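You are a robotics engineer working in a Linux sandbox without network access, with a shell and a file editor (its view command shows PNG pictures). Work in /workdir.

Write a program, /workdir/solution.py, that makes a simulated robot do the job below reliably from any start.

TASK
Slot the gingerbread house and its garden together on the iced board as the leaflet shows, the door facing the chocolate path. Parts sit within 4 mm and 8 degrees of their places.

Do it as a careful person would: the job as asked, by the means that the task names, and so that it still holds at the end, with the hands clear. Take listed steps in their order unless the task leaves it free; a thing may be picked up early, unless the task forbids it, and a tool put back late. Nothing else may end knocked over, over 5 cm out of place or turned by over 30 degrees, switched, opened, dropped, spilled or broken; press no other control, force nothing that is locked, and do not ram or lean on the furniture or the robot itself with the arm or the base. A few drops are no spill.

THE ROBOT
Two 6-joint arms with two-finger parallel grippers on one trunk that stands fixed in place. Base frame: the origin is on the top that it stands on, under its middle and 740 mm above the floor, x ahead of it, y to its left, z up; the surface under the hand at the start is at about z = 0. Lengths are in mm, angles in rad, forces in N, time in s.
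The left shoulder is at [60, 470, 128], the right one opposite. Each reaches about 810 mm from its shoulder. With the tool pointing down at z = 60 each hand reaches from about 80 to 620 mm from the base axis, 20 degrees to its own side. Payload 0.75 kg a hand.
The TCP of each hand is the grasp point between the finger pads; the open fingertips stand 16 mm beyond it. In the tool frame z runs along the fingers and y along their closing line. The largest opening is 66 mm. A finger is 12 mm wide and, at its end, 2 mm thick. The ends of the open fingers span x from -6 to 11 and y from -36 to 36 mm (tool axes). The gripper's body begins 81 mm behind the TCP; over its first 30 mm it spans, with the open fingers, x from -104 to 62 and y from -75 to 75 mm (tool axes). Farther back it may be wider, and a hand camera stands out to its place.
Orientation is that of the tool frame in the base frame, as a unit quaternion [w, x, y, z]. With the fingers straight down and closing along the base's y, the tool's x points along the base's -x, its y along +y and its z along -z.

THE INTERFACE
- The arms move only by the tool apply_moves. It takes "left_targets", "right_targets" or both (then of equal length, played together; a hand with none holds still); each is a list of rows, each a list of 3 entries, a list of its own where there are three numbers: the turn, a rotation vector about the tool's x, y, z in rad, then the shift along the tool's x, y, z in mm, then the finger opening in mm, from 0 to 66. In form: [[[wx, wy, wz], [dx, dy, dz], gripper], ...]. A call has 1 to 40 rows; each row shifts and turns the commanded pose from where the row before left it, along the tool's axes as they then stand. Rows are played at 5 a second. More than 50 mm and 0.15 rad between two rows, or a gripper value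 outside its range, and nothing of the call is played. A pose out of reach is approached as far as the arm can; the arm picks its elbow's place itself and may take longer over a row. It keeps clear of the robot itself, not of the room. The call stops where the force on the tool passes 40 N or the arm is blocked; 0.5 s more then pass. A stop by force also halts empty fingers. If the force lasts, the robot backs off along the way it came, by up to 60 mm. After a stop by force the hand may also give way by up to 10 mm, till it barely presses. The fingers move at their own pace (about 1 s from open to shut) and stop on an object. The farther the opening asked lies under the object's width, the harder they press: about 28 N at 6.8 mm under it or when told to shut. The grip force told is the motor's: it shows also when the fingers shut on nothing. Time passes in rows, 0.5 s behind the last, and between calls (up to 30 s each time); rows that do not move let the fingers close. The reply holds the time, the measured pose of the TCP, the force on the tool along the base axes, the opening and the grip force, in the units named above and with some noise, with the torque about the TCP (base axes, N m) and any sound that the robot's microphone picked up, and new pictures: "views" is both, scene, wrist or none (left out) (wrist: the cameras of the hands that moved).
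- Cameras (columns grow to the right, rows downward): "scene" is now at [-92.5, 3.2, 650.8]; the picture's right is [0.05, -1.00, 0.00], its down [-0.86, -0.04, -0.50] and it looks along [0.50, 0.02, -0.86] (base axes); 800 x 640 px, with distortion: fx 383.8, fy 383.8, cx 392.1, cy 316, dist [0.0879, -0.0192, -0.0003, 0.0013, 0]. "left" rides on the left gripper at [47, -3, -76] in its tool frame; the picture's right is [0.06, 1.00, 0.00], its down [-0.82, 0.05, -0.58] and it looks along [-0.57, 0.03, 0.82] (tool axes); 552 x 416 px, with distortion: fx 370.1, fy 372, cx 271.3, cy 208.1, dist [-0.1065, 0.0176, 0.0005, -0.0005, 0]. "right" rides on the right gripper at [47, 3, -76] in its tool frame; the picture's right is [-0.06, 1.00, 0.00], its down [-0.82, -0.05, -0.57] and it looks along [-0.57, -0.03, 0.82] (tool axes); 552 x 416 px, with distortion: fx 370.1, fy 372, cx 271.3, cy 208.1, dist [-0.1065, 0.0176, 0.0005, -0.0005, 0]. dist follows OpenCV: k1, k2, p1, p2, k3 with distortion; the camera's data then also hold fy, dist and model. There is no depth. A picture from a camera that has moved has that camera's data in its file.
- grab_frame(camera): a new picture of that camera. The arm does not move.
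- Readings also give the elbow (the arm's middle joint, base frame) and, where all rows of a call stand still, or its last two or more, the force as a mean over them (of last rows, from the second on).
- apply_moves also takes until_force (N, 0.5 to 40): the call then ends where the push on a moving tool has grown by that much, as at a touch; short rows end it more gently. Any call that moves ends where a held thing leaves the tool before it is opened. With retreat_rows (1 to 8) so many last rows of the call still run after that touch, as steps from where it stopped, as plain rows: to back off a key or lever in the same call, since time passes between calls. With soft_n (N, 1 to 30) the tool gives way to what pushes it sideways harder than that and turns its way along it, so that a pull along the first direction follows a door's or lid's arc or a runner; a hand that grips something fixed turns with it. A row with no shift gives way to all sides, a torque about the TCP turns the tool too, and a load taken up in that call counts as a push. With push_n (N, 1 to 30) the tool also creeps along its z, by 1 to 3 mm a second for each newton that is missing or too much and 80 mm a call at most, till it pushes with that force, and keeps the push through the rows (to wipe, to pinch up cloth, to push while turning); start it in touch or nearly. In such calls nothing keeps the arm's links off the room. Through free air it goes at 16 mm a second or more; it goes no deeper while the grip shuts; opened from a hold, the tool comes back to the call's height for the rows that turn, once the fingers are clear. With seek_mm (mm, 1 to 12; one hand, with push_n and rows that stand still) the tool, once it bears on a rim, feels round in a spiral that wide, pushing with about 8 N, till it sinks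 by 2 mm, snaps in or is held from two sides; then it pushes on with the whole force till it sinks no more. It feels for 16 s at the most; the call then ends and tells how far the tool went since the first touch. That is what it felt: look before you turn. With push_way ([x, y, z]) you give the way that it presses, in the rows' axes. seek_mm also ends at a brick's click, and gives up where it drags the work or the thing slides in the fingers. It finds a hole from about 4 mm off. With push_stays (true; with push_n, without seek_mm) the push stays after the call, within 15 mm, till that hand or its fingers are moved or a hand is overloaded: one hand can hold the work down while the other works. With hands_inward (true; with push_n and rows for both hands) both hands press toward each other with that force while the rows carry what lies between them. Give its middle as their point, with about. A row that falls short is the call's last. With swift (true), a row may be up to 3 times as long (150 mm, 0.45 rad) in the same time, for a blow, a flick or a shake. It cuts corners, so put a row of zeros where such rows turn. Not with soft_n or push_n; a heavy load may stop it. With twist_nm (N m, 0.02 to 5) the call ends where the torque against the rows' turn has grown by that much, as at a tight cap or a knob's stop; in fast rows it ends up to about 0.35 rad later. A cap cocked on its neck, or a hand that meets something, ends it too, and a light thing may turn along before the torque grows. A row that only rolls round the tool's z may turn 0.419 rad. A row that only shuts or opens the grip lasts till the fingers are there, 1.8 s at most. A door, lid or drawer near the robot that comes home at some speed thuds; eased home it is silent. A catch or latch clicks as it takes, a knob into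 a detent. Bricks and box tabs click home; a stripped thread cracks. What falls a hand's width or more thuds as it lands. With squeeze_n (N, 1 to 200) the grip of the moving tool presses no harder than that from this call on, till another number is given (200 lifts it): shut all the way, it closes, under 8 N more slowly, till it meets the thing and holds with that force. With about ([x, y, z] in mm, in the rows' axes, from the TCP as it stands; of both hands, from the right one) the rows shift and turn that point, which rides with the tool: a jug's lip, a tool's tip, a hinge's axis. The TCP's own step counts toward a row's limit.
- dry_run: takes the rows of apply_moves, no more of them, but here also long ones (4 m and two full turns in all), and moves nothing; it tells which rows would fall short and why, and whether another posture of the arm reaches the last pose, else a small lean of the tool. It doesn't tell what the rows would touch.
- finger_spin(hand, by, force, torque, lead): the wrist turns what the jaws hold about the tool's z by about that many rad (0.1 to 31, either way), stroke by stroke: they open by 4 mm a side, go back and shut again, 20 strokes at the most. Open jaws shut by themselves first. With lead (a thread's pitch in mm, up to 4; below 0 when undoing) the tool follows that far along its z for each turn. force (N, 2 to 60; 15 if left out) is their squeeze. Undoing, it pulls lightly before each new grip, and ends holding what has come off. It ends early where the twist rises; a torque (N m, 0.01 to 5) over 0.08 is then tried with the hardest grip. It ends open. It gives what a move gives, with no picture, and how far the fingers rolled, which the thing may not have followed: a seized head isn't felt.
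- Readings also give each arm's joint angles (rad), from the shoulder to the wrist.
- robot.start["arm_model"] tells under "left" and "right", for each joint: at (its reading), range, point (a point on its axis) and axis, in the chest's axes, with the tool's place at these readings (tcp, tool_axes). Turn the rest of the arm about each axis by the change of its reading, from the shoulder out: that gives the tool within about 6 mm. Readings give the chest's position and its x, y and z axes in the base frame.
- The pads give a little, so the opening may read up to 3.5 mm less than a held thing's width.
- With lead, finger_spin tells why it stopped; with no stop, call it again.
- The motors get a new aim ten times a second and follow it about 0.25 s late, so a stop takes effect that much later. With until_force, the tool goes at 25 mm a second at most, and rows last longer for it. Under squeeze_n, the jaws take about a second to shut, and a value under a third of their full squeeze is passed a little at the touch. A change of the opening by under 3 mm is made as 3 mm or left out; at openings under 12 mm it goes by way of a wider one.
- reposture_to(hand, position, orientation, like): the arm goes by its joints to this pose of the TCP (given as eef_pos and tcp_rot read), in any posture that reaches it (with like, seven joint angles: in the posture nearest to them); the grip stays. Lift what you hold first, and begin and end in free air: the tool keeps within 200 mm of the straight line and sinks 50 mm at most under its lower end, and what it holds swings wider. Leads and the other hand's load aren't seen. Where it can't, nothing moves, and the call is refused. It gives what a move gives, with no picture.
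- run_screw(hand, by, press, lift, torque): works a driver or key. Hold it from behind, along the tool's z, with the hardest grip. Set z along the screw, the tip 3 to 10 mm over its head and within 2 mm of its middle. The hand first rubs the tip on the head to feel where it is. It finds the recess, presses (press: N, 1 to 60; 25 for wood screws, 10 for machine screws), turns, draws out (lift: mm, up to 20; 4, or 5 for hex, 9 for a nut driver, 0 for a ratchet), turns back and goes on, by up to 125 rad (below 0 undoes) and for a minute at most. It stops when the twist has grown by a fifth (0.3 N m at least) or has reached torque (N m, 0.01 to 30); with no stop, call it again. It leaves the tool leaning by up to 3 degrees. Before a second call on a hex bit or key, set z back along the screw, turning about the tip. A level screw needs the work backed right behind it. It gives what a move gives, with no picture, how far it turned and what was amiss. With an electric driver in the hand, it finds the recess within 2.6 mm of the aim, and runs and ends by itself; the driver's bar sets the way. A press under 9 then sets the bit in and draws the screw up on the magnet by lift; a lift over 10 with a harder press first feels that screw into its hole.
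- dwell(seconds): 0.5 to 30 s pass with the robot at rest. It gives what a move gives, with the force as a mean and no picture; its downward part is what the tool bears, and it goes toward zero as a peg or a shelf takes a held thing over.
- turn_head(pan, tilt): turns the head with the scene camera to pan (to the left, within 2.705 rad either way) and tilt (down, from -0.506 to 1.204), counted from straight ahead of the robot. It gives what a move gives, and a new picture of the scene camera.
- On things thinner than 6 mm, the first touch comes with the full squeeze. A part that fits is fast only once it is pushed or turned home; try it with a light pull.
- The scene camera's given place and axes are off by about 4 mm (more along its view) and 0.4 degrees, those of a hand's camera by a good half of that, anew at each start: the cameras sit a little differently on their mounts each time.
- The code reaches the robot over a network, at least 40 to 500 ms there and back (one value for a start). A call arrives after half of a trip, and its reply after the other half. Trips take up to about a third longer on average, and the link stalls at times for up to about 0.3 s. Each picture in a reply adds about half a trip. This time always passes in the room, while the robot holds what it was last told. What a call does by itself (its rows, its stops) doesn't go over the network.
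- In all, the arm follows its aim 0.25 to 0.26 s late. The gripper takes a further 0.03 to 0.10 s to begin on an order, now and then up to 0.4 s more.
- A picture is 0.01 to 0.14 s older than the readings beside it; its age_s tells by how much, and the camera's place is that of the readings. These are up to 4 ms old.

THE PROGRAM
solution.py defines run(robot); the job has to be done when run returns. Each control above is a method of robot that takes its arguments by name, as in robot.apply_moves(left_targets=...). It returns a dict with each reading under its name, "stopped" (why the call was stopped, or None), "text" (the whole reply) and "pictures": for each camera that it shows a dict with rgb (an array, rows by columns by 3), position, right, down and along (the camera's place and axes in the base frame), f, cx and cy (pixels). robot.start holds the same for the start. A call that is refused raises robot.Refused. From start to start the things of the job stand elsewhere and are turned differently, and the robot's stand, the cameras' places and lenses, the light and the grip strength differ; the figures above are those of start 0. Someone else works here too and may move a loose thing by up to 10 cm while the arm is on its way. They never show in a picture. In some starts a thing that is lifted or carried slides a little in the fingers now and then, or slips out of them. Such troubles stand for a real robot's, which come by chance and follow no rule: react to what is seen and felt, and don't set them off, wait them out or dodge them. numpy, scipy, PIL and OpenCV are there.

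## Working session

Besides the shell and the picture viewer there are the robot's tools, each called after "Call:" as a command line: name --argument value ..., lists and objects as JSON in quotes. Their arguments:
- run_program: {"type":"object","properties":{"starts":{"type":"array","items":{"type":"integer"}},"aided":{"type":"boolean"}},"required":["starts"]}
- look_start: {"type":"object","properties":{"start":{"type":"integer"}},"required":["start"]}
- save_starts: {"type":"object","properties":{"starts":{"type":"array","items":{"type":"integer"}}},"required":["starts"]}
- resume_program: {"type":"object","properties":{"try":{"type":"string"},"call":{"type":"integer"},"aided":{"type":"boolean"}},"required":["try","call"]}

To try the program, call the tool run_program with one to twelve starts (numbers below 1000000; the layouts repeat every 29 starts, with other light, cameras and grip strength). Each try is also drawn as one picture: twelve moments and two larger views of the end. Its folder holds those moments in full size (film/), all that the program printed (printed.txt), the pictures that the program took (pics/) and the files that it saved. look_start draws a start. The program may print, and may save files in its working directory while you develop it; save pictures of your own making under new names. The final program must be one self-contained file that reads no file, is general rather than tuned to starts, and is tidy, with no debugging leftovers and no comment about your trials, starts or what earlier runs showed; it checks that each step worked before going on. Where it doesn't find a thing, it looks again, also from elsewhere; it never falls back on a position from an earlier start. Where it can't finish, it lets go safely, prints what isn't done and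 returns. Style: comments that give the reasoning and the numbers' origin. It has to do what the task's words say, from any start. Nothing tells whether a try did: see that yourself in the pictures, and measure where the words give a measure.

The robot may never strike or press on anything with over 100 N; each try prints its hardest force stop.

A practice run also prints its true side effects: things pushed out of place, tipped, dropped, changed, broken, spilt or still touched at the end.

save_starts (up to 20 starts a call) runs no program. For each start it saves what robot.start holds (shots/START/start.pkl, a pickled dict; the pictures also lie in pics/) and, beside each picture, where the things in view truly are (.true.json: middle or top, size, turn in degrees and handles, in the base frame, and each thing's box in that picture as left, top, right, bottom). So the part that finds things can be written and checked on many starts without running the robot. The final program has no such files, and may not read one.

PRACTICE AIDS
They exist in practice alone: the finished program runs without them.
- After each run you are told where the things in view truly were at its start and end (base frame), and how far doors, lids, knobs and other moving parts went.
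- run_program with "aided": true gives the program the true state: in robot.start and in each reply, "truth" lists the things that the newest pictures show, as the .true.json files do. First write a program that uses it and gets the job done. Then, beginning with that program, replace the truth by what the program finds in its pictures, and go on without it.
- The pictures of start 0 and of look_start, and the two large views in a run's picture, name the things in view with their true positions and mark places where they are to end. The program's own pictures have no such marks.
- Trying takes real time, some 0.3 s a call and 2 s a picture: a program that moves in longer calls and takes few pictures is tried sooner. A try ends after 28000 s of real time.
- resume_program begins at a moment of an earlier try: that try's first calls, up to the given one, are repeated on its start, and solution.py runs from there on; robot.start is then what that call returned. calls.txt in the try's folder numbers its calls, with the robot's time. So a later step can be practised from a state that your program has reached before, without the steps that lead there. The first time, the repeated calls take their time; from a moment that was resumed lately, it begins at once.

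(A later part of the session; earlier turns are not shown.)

View /workdir/runs/083_start96/film.png

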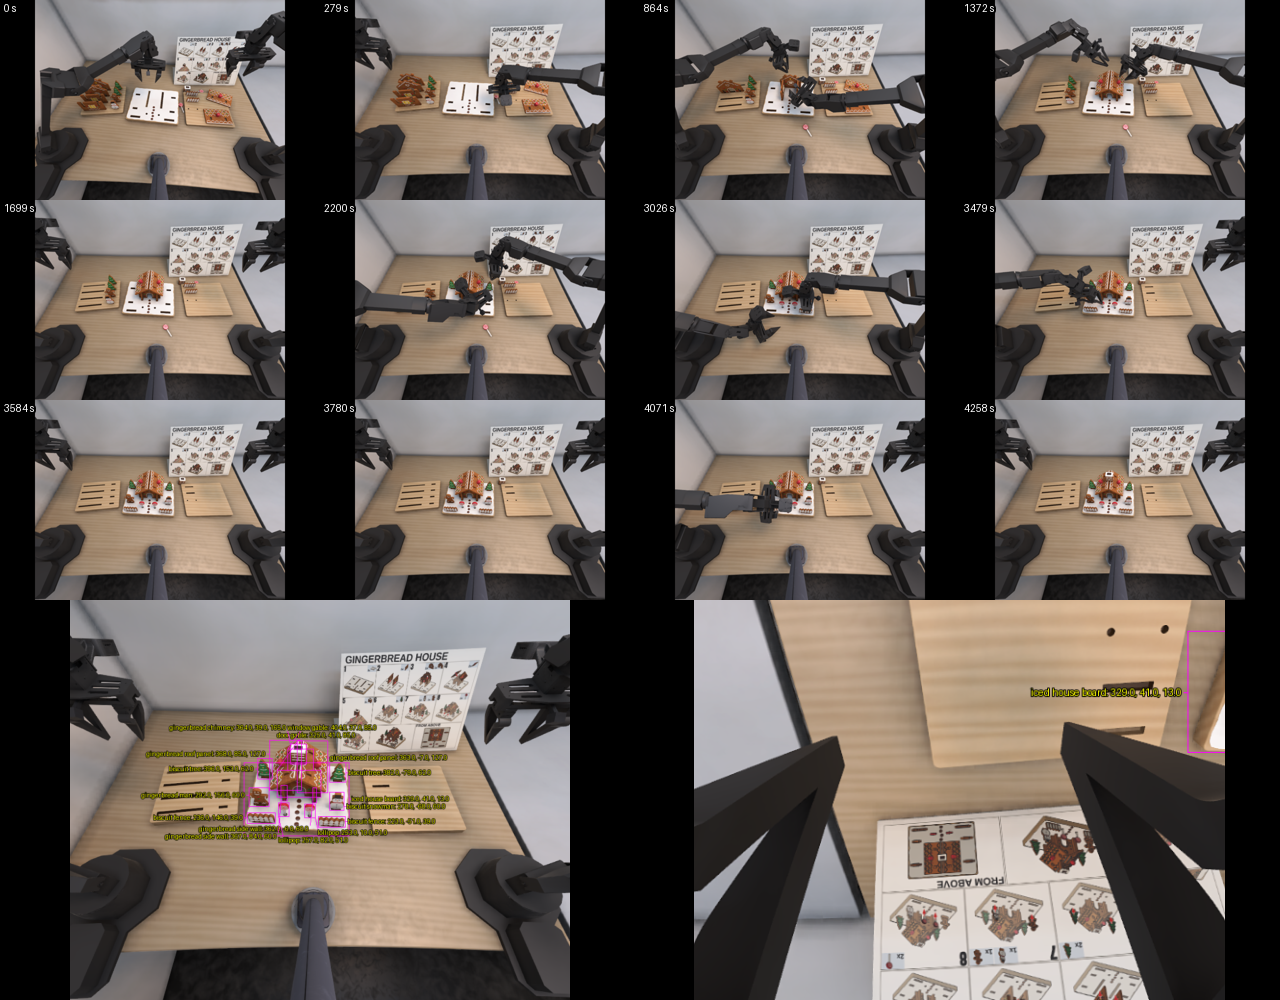

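```bash
cd /workdir && ls && wc -l src/*.py && cat mk.sh && cat src/50_arm.py
```

```text
dev
mk.sh
mx.sh
mx2.sh
pics
pl
py
runs
shots
sm
solution.py
src
start0
tmp
   160 src/10_geometry.py
   311 src/20_shapes.py
    57 src/25_hand.py
   336 src/30_vision.py
   290 src/40_room.py
   192 src/50_arm.py
   339 src/60_plan.py
   270 src/70_team.py
   402 src/80_job.py
  2357 total
#!/bin/bash
# mk.sh final | mk.sh "python dict updates"
cd /workdir; cat src/[1-8]*.py > solution.py
if [ "$1" != final ]; then sed "s/^#CFG/CFG.update($1)/" dev/suffix.py >> solution.py; fi
python3 -c "import ast;ast.parse(open('solution.py').read())"; wc -l solution.py
# --------------------------------------------------------------------------- moving

SQUEEZE = 7.9       # N; under 8 N the fingers close slowly, and the small biscuits crack at a little over 20
LEVER = np.array([450., 450, 350, 150, 200, 80])        # about how far each joint moves the hand, in mm per rad
BAND_SPREAD = np.array([6, 14, 10, 6, 8, 6]) / 1000     # how much the dead band varies with posture and load


def extent(side, a, b):
    """How far the tool shifts and turns from joint angles a to b, at its fastest rate."""
    T = forward(side, np.linspace(a, b, 9))
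    steps = inverse(T[:-1]) @ T[1:]
    return 8 * norm(steps[:, :3, 3]).max(), max(8 * norm(turn_of(steps)).max(), np.abs(b - a).max())


def dead_band(q):
    """By how much a joint's aim has to lead it before it gives way, backward and forward. This is
    friction as the readings show it, lopsided by the weight that shoulder and elbow carry."""
    reach = UPPER_ARM[0] * np.cos(q[1]) + UPPER_ARM[2] * np.sin(q[1]) + FOREARM * np.sin(q[1] + q[2])
    return np.array([[-3.2, -0.095 * reach, -12.5, -3, -4, -3], [3.2, -3, 0.5, 3, 4.3, 2.5]]) / 1000


class Arm:
    """One arm. Its true joint angles q are the motors' plus offsets that calibration finds."""

    def __init__(self, robot, side, both):
        self.robot, self.side, self.both = robot, side, both
        self.lens = robot.start["pictures"][side]
        self.camera = self.mount = inverse(read_tool(robot.start, side)) @ camera_pose(self.lens)
        self.offset, self.opening = np.zeros(6), 66.0
        self.load = self.grip = None
        self.margin = 35.0      # till it is calibrated, the hand may be 25 mm from where it is read
        self.read(robot.start)
        self.aim, self.band = self.motors, dead_band(self.q)

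    def read(self, reply):
        self.motors = read_joints(reply, self.side)
        self.gap, self.squeeze = reply[self.side + "_finger_gap"], reply[self.side + "_finger_force"]
        self.upthrust = reply[self.side + "_ft_force"][2]
        self.q = self.motors + self.offset
        self.T = forward(self.side, self.q)

    def solids(self):
        return arm_solids(self.side, self.q, self.gap + 5 * bool(self.load))       # the fingers' roots spread under load

    def clearance(self, q, solids):
        cargo = None if self.load is None else apply(self.load.local, self.load.shape.skin)
        return clearance(self.side, q, self.gap + 2 if self.load else self.opening, solids, cargo)

    def held_by(self):
        """The grip as it has turned out, in an array of one."""
        grips = np.array([self.grip])
        grips["T"], grips["cost"] = inverse(self.load.local), 0
        return grips

    def call(self, control, **arguments):
        try:
            reply = control(**arguments)
        except self.robot.Refused as refusal:
            raise Trouble(f"a move was refused: {refusal}") from refusal
        for arm in self.both:
            arm.read(reply)
        return reply

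    def rezero(self):
        """Rows count from the commanded pose, which no reading tells and which drifts by a millimetre
        every few hundred rows. This sets it anew, to where the joints rest; if refused, it stays as it is."""
        aim = self.motors + dead_band(self.q).mean(0)
        T = forward(self.side, aim)
        x, y, z, w = Rotation.from_matrix(T[:3, :3]).as_quat()
        with contextlib.suppress(Trouble):
            self.call(self.robot.reposture_to, hand=self.side, position=T[:3, 3].tolist(), orientation=[w, x, y, z],
                      like=np.insert(aim * JOINT_SIGN[self.side], 2, 0).tolist())
            self.aim, self.band = aim, dead_band(self.q)

    def play(self, aims, **options):
        """Commands these motor angles, one in each row."""
        for chunk in np.array_split(aims, 1 + (len(aims) - 1) // 40):
            T = forward(self.side, np.vstack([self.aim, chunk]))
            rows = [[turn_of(step).round(8).tolist(), step[:3, 3].round(6).tolist(), self.opening]
                    for step in inverse(T[:-1]) @ T[1:]]
            reply = self.call(self.robot.apply_moves, **{self.side + "_targets": rows}, **options)
            self.aim = chunk[-1]
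            if reply["stopped"] or "out of reach" in reply["text"]:
                self.aim = self.motors
                self.rezero()
                raise Trouble(f"the {self.side} arm stopped: {reply['stopped'] or 'out of reach'}")
        return reply

    def rest(self, rows, **options):
        """Aims at the middle of the dead band, where the joints do not creep."""
        return self.play([self.motors + self.band.mean(0)] * rows, **options)

    def move_fingers(self, opening):
        self.opening = float(opening)
        self.play([self.aim], squeeze_n=SQUEEZE)
        self.call(self.robot.dwell, seconds=1)

    def set_opening(self, opening):
        if abs(opening - self.opening) > 0.1:
            self.rest(1)
            self.move_fingers(opening)

    def grasp(self, width):
        """Under 12 mm the fingers close in steps of some 3 mm till they press hard enough, and on biscuit one step
        too many doubles the force. So they first stop 1.35 mm short of the part, which may take some tries.
        From there the last step gives 11 to 17 N, so far over the squeeze that no further one follows."""
        wide, asked = self.opening, width + 1
        self.rest(1)
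        for attempt in range(12):
            if attempt:
                self.move_fingers(min(wide, width + 9) - attempt % 3 * 0.5)
            self.move_fingers(asked)
            astray = self.gap - (width + 1.35)
            if width > 12 or -0.3 < astray < 0.27 + 0.05 * attempt or astray > 0.5 and self.squeeze > 5:
                break
            asked -= 0.3 * np.clip(astray, -1, 1)
        self.move_fingers(0)

    def travel(self, path, **options):
        """Follows straight lines in joint space, at up to 150 mm/s, easing into each corner."""
        aims = []
        for a, b in zip(path, path[1:]):
            distance, turn = extent(self.side, a, b)
            count = int(max(distance / 30, turn / 0.12)) + 3
            pace = np.minimum(np.minimum(np.arange(count) + 1, count - np.arange(count)), 3)
            forward_share = np.clip(0.5 + (b - a) / 0.04, 0, 1)
            for q in a + np.outer(np.cumsum(pace) / pace.sum(), b - a):
                back, ahead = dead_band(q)
                aims.append(q - self.offset + back + (ahead - back) * forward_share)
        self.play(aims + aims[-1:], **options)
        self.band = dead_band(self.q)

    def miss(self, goal, point):
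        return apply(goal, point) - apply(self.T, point)

    def askew(self, goal):
        return norm(turn_of(inverse(self.T) @ goal)) / DEG

    def nudge(self, goal, point, way, play):
        """One small step toward a tool pose. The robot ignores turns under about 0.6 degrees, so while the
        tool is within play degrees, the three big joints alone keep point (tool axes) on its line along way."""
        step = solve_joints(self.side, goal) - self.q
        J = jacobian(self.side, self.q)
        J[:3] += np.cross(J[3:].T, self.T[:3, :3] @ point).T
        if self.askew(goal) < play:
            miss = self.miss(goal, point)
            onward = (miss @ way) * way
            step = np.linalg.solve(J, np.r_[onward, 0, 0, 0])
            step[:3] += np.linalg.solve(J[:3, :3], miss - onward)
        step /= max(np.abs(step).max() / 0.07, norm(J[:3] @ step) / 15, 1)
        moving, side = np.abs(step) * (norm(J[:3].T) + 60) > 0.3, ((step > 0).astype(int), np.arange(6))
        self.play([self.motors + step * moving + np.where(moving, self.band[side], self.band.mean(0))])
        # The lead that is left over hints at the right one for the next step that way.
        self.band[side] += 0.4 * moving * (self.aim - self.motors - self.band[side])
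        self.band = np.clip(self.band, dead_band(self.q) - BAND_SPREAD, dead_band(self.q) + BAND_SPREAD)

    def settle(self, goal, point, way):
        """Brings point near to its goal, above all across way, the direction in which it will go on."""
        if norm(self.miss(goal, point)) > 10 or self.askew(goal) > 3:
            self.travel([self.q, solve_joints(self.side, goal)])
        self.rezero()
        for _ in range(6):
            miss = self.miss(goal, point)
            if norm(np.cross(miss, way)) < 1.5 and abs(miss @ way) < 3 and self.askew(goal) < 1.2:
                break
            self.nudge(goal, point, way, 0.7)

    def slide(self, goal, point, way, pace, entry=np.inf):
        """Goes along way to goal in steps of pace mm, keeping point on its line, and tells how far short it ended.
        Something has to find its way in entry mm before the goal, so it waits there till it is lined up.
        It gives up after three steps in vain, and sooner where it bears down: 4 N of the reading are
        friction, a part slips into its slot at under 10, and a roof panel cracks at about 20."""
        stalls = strain = waits = 0
        for _ in range(int(2 * abs(self.miss(goal, point) @ way) / pace) + 20):
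            miss = self.miss(goal, point)
            left = miss @ way
            if left < 0.6 or stalls == 3 or strain > 4:
                break
            step = min(left, max(left / 3, 2.0), 2.0 if stalls else pace)
            if left > entry and left - step < entry + 2.5:
                lined_up = norm(np.cross(miss, way)) < 0.6 + 0.08 * waits and self.askew(goal) < 1 + 0.1 * waits
                step = min(left, 4.5) if lined_up and left < entry + 4.5 else left - entry - 2.5
                waits += 1
            self.nudge(shift((step - left) * way) @ goal, point, way, 0.7 if left > entry else 1.5)
            made = left - self.miss(goal, point) @ way
            stalls = (stalls + 1) * (made < 0.3 * step and (step >= 2 or left < entry))
            strain = (strain + self.upthrust - 10) * (self.upthrust > 10 and way[2] < -0.5 and made < 0.6 * step)
        if stalls or strain:
            self.band = dead_band(self.q)
        return self.miss(goal, point) @ way
```

```bash
cd /workdir && cat src/80_job.py
```

```text
# --------------------------------------------------------------------------- building

IN_HAND = (3, 1.5, 3), (3, 5, 3)        # mm and degrees by which a part may have moved in the fingers
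HOPS = [(0, 0), (0, 0), (0, 1.5), (0, -1.5), (1.5, 0), (-1.5, 0)]     # mm aside for each try at a slot


class Descent:
    """A held part's way down into its place, by the latest measure of both."""

    def __init__(self, arm, place, board):
        self.arm, self.part, self.place, self.board = arm, arm.load, place, board
        self.up, self.top = place.up(place.goal(board)), place.depth + HOVER
        self.brink = min(self.top - 6, place.entry + 12)        # the height at which it is lined up

    def point(self):
        return apply(self.part.local, self.place.point)

    def tool(self, height, move=np.eye(4)):
        """The tool's pose with the part so high over its place, and moved so in its own axes."""
        return shift(height * self.up) @ self.place.goal(self.board) @ move @ inverse(self.part.local)

    def miss(self):
        return self.arm.miss(self.tool(0), self.point())

    def rise_to(self, height):
        self.arm.slide(shift((height + self.miss() @ self.up) * self.up) @ self.arm.T, self.point(), self.up, 7)

    def sink(self, height, move):
        return self.arm.slide(self.tool(height, move), self.point(), -self.up, 5, self.place.entry - height)

    def straight(self, aside):
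        self.arm.settle(self.tool(self.brink, aside), self.point(), self.up)
        self.sink(0, aside)

    def corner_first(self, aside, tilt):
        """A slot leaves 0.5 mm at each end. A long foot that meets the bevel there swings in the fingers toward
        that end and jams. So the low corner goes 4 mm below the bevel, 2.5 mm from its end, and then up against it."""
        arm, point, height = self.arm, self.point(), SLOT_DEPTH - BEVEL
        sense, drop = np.sign(tilt), self.part.kind.foot / 2 * np.sin(abs(tilt) * DEG)
        short, long = (aside @ shift(along * sense * X) @ spin(Y, tilt) for along in (-2, 1.5))
        arm.settle(self.tool(self.brink, short), point, self.up)
        if arm.slide(self.tool(height, short), point, -self.up, 5, BEVEL + drop) > 2.5:
            return
        arm.slide(self.tool(height, long), point, sense * self.place.goal(self.board)[:3, 0], 3)
        # As the part comes level the hand turns on by 3 mm at the foot, which keeps the corner against that end.
        pinch = apply(inverse(self.part.local), PINCH)
        swing = shift(pinch) @ pose(rot(Y, -3 * sense / pinch[2])) @ shift(-pinch)
        level = aside @ shift(0.5 * sense * X) @ swing
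        ends = solve_joints(arm.side, np.array([self.tool(height, long), self.tool(4, level)]))
        for q in np.linspace(*ends, int(extent(arm.side, *ends)[1] / (2 * DEG)) + 2)[1:]:
            arm.nudge(forward(arm.side, q), point, self.up, 0)
        self.sink(0, level)
        self.part.T = self.part.T @ inverse(swing)


class Builder(Team):
    """Takes parts and slots them in."""

    def stand_off(self, arm, tool, least, opening, solids):
        """How far back along its axis the hand begins or ends a straight run to tool:
        least mm, or up to 42 more where that is farther from other things."""
        backs = least + np.arange(0, 43, 6)
        q = solve_joints(arm.side, tool @ shift(np.outer(-backs, Z)))
        gap = np.where(joint_room(q) > 0, clearance(arm.side, q, opening, solids), -FAR)
        passable = np.minimum.accumulate(gap) >= min(gap[0], 6) - 1
        return backs[np.argmax(np.minimum(gap, 22) * passable - 99 * ~passable)]

    def opening_for(self, arm, part, grip):
        """As wide as the neighbours allow, so that the fingers pass the part with room to spare."""
        q = solve_joints(arm.side, part.T @ grip["T"] @ shift(np.outer([0, -0.5, -1], grip["back"] * Z)))
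        solids = self.obstacles(arm, part)
        options = np.minimum(grip["width"] + SPARE + np.array([0, 3, 6, 10]), 66)
        gap = np.array([clearance(arm.side, q, opening, solids).min() for opening in options])
        return options[np.argmax(np.minimum(gap, (options - grip["width"]) / 2) + options / 100)]

    def take(self, arm, part, grip):
        """Looks at a resting part from close by, grips it and lifts it."""
        room, tool = self.room, part.T @ grip["T"]
        self.make_way(arm, solve_joints(arm.side, np.array([tool, shift(lift_of(part)) @ tool])))
        opening = self.opening_for(arm, part, grip)
        back = self.stand_off(arm, tool, grip["back"], opening, self.obstacles(arm))
        self.go(arm, solve_joints(arm.side, tool @ shift(-back * Z)), opening)
        views = [self.look(arm)]
        if part.parent in (room.rack, room.tray):
            room.refit(views, part.parent)
        if not self.pinpoint(views, part, shift(part.middle()), (2.5, 2.5, 1), 2.5):
            room.lose(part)
            raise Trouble(f"the {part.name} is not where it was")
        # Beside a flat part the fingertips go right down to the ground, and may well meet it early.
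        flat = part.kind.lies(part.T)
        tool = shift(-2.5 * flat * Z) @ part.T @ grip["T"]
        way, lift, arm.grip = tool[:3, 2], lift_of(part), grip
        arm.settle(tool @ shift(-back * Z), PINCH, way)
        if arm.slide(tool, PINCH, way, 10, grip["back"] - 8) < 4 + 5 * flat:
            arm.grasp(grip["width"])
        if not grip["width"] - 4.5 < arm.gap < grip["width"] + 3:
            arm.set_opening(opening)
            self.back_off(arm)
            raise Trouble(f"the fingers missed the {part.name}")
        room.pick(part, arm)
        if arm.slide(shift(lift) @ arm.T, PINCH, unit(lift), 7) > 6:
            self.let_go(arm)
            raise Trouble(f"the {part.name} does not come free")

    def let_go(self, arm):
        part, arm.load = arm.load, None
        self.room.note(part)
        grip = arm.grip.copy()
        grip["T"] = inverse(part.T) @ arm.T
        arm.set_opening(self.opening_for(arm, part, grip))
        self.back_off(arm)

    def back_off(self, arm):
        """Draws the open fingers straight back from a part."""
        back = self.stand_off(arm, arm.T, arm.grip["back"], arm.opening, self.obstacles(arm))
        arm.slide(arm.T @ shift(-back * Z), PINCH, -arm.T[:3, 2], 10)
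        arm.grip = None

    def measure(self, views, part, place, frame, shifts, turns):
        """Finds the part and those it sits on, all relative to the board as the same pictures show it.
        A camera that does not see the board may be some mm astray, so it is first lined up by the part."""
        room, anchors = self.room, [anchor.part for anchor, _ in place.anchors]
        firm = [view for view in views if self.register(view)] or list(views)
        doubts = [camera_doubt(view) for view in firm] + [Doubt(a, shift(a.middle()), 0.7, 0.7) for a in anchors]
        if anchors:
            fit(firm, [room.board] + anchors, room.things(), doubts)
        if not self.pinpoint(firm, part, frame, shifts, turns):
            return False
        loose = [view for view in views if view not in firm and self.line_up(view, part)]
        firm, doubts = firm + loose, doubts + [Doubt(view, view.T, 3, 0.3) for view in loose]
        fit(firm, [part, room.board] + anchors, room.things(), doubts + [Doubt(part, frame, shifts, turns)])
        return True

    def watch(self, arm, part, place, count, keep_clear, shifts, turns):
        """Measures a part at its place by this hand's picture and count of the other hand's, or more if need be."""
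        landmarks = [self.room.board] + [anchor.part for anchor, _ in place.anchors]
        frame = arm.T @ shift(PINCH) if arm.load else shift(part.middle())
        views = [self.look(arm)]
        for more in (count, 1, 1):
            views = self.observe(self.other(arm), part, more, landmarks, views, keep_clear)
            if self.measure(views, part, place, frame, shifts, turns):
                return
        raise Trouble(f"the {part.name} is not seen where it should be")

    def tilt_for(self, way):
        """The tilt in degrees, to the roomier side, that puts the corners of a long foot
        up to 8.6 mm apart in height; 0 where the part is to go in straight."""
        arm, part, place = way.arm, way.part, way.place
        pinch = apply(inverse(part.local), PINCH)
        if place.flat or place.anchors or part.kind.foot < 40 or arm.grip["width"] != 8 or pinch[2] < 25:
            return 0
        tilts = np.array([-1, 1]) * min(8.6 / part.kind.foot / DEG, 8)
        q = solve_joints(arm.side, way.tool(SLOT_DEPTH - BEVEL, spin(Y, tilts)))
        space = np.minimum(clearance(arm.side, q, arm.gap, solids_of(self.room.things(part))), 100 * joint_room(q) + 6)
        return tilts[space.argmax()] * (space.max() > 1)

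    def insert(self, arm, place):
        """Holds the part over its place, has the other hand look at it from two sides, and lowers it."""
        room, part = self.room, arm.load
        goal = place.goal(room.board)
        costs = place_costs(arm.side, part.kind, goal, place, arm.held_by(), solids_of(room.things(part)), 0.06)
        if np.isinf(costs).all():
            raise Trouble(f"the {part.name} cannot be put there by this grip")
        part.T = part.T @ part.kind.turns[costs.argmin()]
        way = Descent(arm, place, room.board)
        tilt = self.tilt_for(way)
        course = solve_joints(arm.side, np.array([way.tool(way.top), way.tool(0), way.tool(way.brink, spin(Y, tilt)),
                                                  way.tool(0) @ shift(-(arm.grip["back"] + 30) * Z)]))
        self.make_way(arm, course)
        self.go(arm, course[0])
        sweep = [solid for q in course[1:] for solid in arm_solids(arm.side, q, arm.gap + 17)] + part.solids(goal)
        self.watch(arm, part, place, 2, sweep, *IN_HAND)
        try:
            entered = False
            for attempt, hop in enumerate(HOPS):
                aside = shift(np.r_[hop, 0] * (not place.flat))
                if entered:
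                    way.sink(0, np.eye(4))
                elif tilt and attempt % 2 == 0:
                    way.corner_first(aside, tilt)
                else:
                    way.straight(aside)
                self.watch(arm, part, place, 1, sweep, 1.5, 3)
                # Where try after try ends alike, the measure is more likely to be off than the part.
                short = way.miss() @ -way.up
                if short < min(2 + 0.8 * attempt, 4.5) and norm(way.miss()) < (4 + attempt if place in room.places else 8):
                    break
                # Once it has entered, it may only have slid in the fingers.
                entered = not entered and short < place.entry - 4 and arm.askew(way.tool(0)) < 3.5
                if not entered:
                    way.rise_to(way.brink)
                    self.watch(arm, part, place, 2, sweep, 1.5, 3)
            else:
                raise Trouble(f"the {part.name} does not go in")
        except Trouble:
            way.rise_to(way.top)
            raise
        self.let_go(arm)
        if not self.measure([self.look(arm), self.look(self.other(arm))], part, place, shift(part.middle()), 1.5, 2):
            room.lose(part)
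            raise Trouble(f"the {part.name} did not stay where it was put")
        room.note(part)

    def find_in_hand(self, arm):
        """Seeks the held part, also however it may have swung about the pinch, and tells if it was seen.
        The arms may disagree by some mm, so each guess is judged with the other one's camera lined up by it."""
        part, pinch, others = arm.load, arm.T @ shift(PINCH), self.room.things(arm.load)
        views = self.observe(self.other(arm), part, 2, views=[self.look(arm)], distances=(200, 260))
        moves = shift(grid(np.arange(-12, 13, 4), [0], np.arange(-12, 25, 4)))[:, None] @ spin(Y, np.arange(0, 360, 6))
        rolls = spin(Z, np.arange(0, 180, 30) if part.name == "lollipop" else [0])
        poses = ((pinch @ moves @ inverse(pinch) @ part.T).reshape(-1, 1, 4, 4) @ rolls).reshape(-1, 4, 4)
        before, results = part.T, []
        hunt(views, part, others, poses, 2.5, 5, np.inf)
        for favour, part.T in ((0.05, before), (0, part.T)):
            own, *helpers = map(copy.copy, views)
            locate([own], part, others, Doubt(part, pinch, *IN_HAND))
            doubts = [Doubt(view, view.T, 3, 0.3) for view in helpers if self.line_up(view, part)]
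            fit([own, *helpers], [part], others, doubts + [Doubt(part, pinch, *IN_HAND)])
            results.append((joint_support([own, *helpers], part, others) + favour, part.T))
        support, T = max(results, key=lambda result: result[0])
        part.T = T if support > 0.52 else before
        return support > 0.52

    def lay_down(self, arm):
        """Lowers whatever the hand holds to 2 mm over open table, and lets go."""
        solids = self.obstacles(arm)
        spots = grid(np.arange(110, 540, 25), np.arange(-360, 361, 30), [30])
        free = gaps(spots[:, None], 50, solids + FURNITURE[1:] + SHOULDER_ZONES)
        tools = pose(rot(Z, np.arange(4) * np.pi / 2) @ np.diag([-1., 1, -1]), spots[:, None] + 110 * Z)
        high, low = (solve_joints(arm.side, shift(-down * Z) @ tools).reshape(-1, 6) for down in (0, 120))
        cost = norm((high - arm.q) * LEVER) / 50 - np.repeat(free, 4)
        best = np.argmin(np.where(np.minimum(joint_room(high), joint_room(low)) > 0.05, cost, np.inf))
        self.go(arm, high[best])
        lowest = min(apply(arm.load.T, arm.load.shape.skin)[:, 2].min(), apply(arm.T, FINGER_TIP)[:, 2].min())
        arm.slide(shift((2 - lowest) * Z) @ arm.T, PINCH, -Z, 5)
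        self.room.lose(arm.load)
        arm.load = arm.grip = None
        arm.set_opening(66)
        arm.travel([arm.q, high[best]])

    def dislodge(self, part):
        """Makes room round a lying part that no grip gets at, and tells if there was a way to try that."""
        room = self.room
        shove = find_shove(room, part)
        stroke = find_sweep(room, part) if shove is NO_STROKE else shove
        if stroke is NO_STROKE:
            return False
        arm, down, way = self.arms[stroke.side == "right"], stroke.tool[:3, 2], unit(stroke.move)
        self.go(arm, solve_joints(arm.side, stroke.tool @ shift(-60 * Z)), 0)
        arm.settle(stroke.tool @ shift(-60 * Z), PINCH, down)
        try:
            arrived = arm.slide(stroke.tool, PINCH, down, 8, 22) < 4
            if arrived and stroke is shove:
                # The tray takes more force than small steps build up, so this is one move.
                start = arm.T
                room.shoves.append(way)
                arm.travel(solve_joints(arm.side, shift(np.linspace(0, stroke.move, 5)) @ start))
                room.tray.T = shift((-arm.miss(start, PINCH) @ way - 4) * way) @ room.tray.T
            elif arrived:
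                arm.slide(shift(stroke.move) @ stroke.tool, PINCH, way, 10)
        finally:
            arm.slide(shift(-4 * way) @ arm.T, PINCH, -way, 4)
            arm.slide(arm.T @ shift(-60 * Z), PINCH, -down, 10)
            room.lose(part)
        return True

    def carry(self, place, parts, aside=False):
        """Takes the handiest of these parts one leg along its route to the place."""
        held = [arm.load for arm in self.arms if arm.load]
        routes = [(find_route(self.room, part, place, aside), part) for part in held or parts]
        route, part = min(routes, key=lambda option: option[0].cost, default=(NO_ROUTE, None))
        if route is NO_ROUTE:
            if held:
                self.lay_down(part.holder())
            elif not any(self.dislodge(part) for part in parts if part.kind.lies(part.T)):
                raise Trouble(f"no {place.name} can be brought to its place")
            return self.survey()
        arm = self.arms[route.side == "right"]
        if not held:
            self.take(arm, part, route.grip)
        self.insert(arm, route.target)

    def recover(self):
        """Gets the hands out of wherever they stopped and looks at everything anew."""
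        for arm in self.arms:
            if arm.load:
                arm.rest(5)
                if arm.gap < arm.grip["width"] / 2:
                    self.room.lose(arm.load)
                    arm.load = None
            if arm.grip is not None and not arm.load:
                arm.set_opening(min(max(arm.opening, arm.grip["width"] + SPARE), 66))
                self.back_off(arm)
        self.find_fittings()
        for arm in self.arms:
            if arm.load and not self.find_in_hand(arm):
                self.lay_down(arm)
        self.survey()

    def persist(self, finished, step):
        """Repeats a step till its aim is reached or it has gone wrong four times, and ends with empty hands."""
        troubles, upset = 0, False
        for _ in range(12):
            try:
                if upset or self.misplaced(self.overview()):
                    self.recover()
                upset = False
                if troubles >= 4:
                    for arm in self.arms:
                        if arm.load:
                            self.lay_down(arm)
                    return
                if not finished():
                    step()
                if finished():
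                    return
            except Trouble as trouble:
                print(f"Trying again: {trouble}.")
                troubles, upset = troubles + 1, True

    def clear_board(self):
        """Lollipops that have fallen on or beside the board are laid aside while a hand can still get at them."""
        room = self.room
        place = next(place for place in room.places if place.name == "lollipop")

        def strays():
            return [part for part in room.parts if part.name == place.name and part.known and room.in_the_way(part)]

        for count in reversed(range(len(strays()))):
            self.persist(lambda: len(strays()) <= count, lambda: self.carry(place, strays(), aside=True))

    def fill(self, place):
        room = self.room
        earlier = room.places[:room.places.index(place)]

        def spares():
            return [part for part in room.parts if part.name == place.name and part.known and part.place not in earlier]

        # A part that bears others stays where it is.
        self.persist(lambda: place.done(room.board) or not place.ready() or place.part and room.bears(place),
                     lambda: self.carry(place, [place.part] if place.part else spares()))

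    def inspect(self):
        """Measures all that is on the board once more, since later work may have knocked it.
        Each part has to be in two pictures; what seems amiss in them gets three closer ones."""
        room, views = self.room, []
        for place in [place for place in room.places if place.part]:
            part = place.part
            sights = [view for view in views if len(view.visible_marks(part, room.things())) > 30][-3:]
            for count, distances, doubt in ((2 - len(sights), (230, 290), 1.5), (3, (150, 210), 3)):
                if count > 0:
                    sights = self.observe(self.nearest_arm(part.middle()), part, count, [room.board], sights, (), distances)
                    views += [view for view in sights if view not in views]
                seen = self.measure(sights, part, place, shift(part.middle()), doubt, 1.5 * doubt)
                if seen and place.done(room.board):
                    break
            else:
                (room.note if seen else room.lose)(part)

    def build(self):
        """Goes through the leaflet, and again for what could not be done or has come undone."""
        room = self.room
        retry(self.begin)
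        retry(self.survey)
        room.put_in_order()
        self.clear_board()
        for _ in range(3):
            for place in room.places:
                if not place.done(room.board):
                    self.fill(place)
            retry(self.recover)
            retry(self.inspect)
            if all(place.done(room.board) for place in room.places):
                return

    def withdraw(self):
        """Ends with empty hands, well clear of the work."""
        for arm in self.arms:
            with contextlib.suppress(Trouble):
                if arm.load:
                    retry(self.lay_down, arm)
                retry(self.go, arm, PARK[arm.side], 66)


def retry(step, *arguments):
    for _ in range(2):
        try:
            return step(*arguments)
        except Trouble as trouble:
            print(f"Trying again: {trouble}.")
    return step(*arguments)


def run(robot):
    builder = Builder(robot)
    try:
        builder.build()
    except Trouble as trouble:
        print(f"Giving up: {trouble}.")
    builder.withdraw()
    missing = [place.name for place in builder.room.places if not place.done(builder.room.board)]
    print("Not in place: " + ", ".join(missing) + "." if missing else "The house and its garden are built.")
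```

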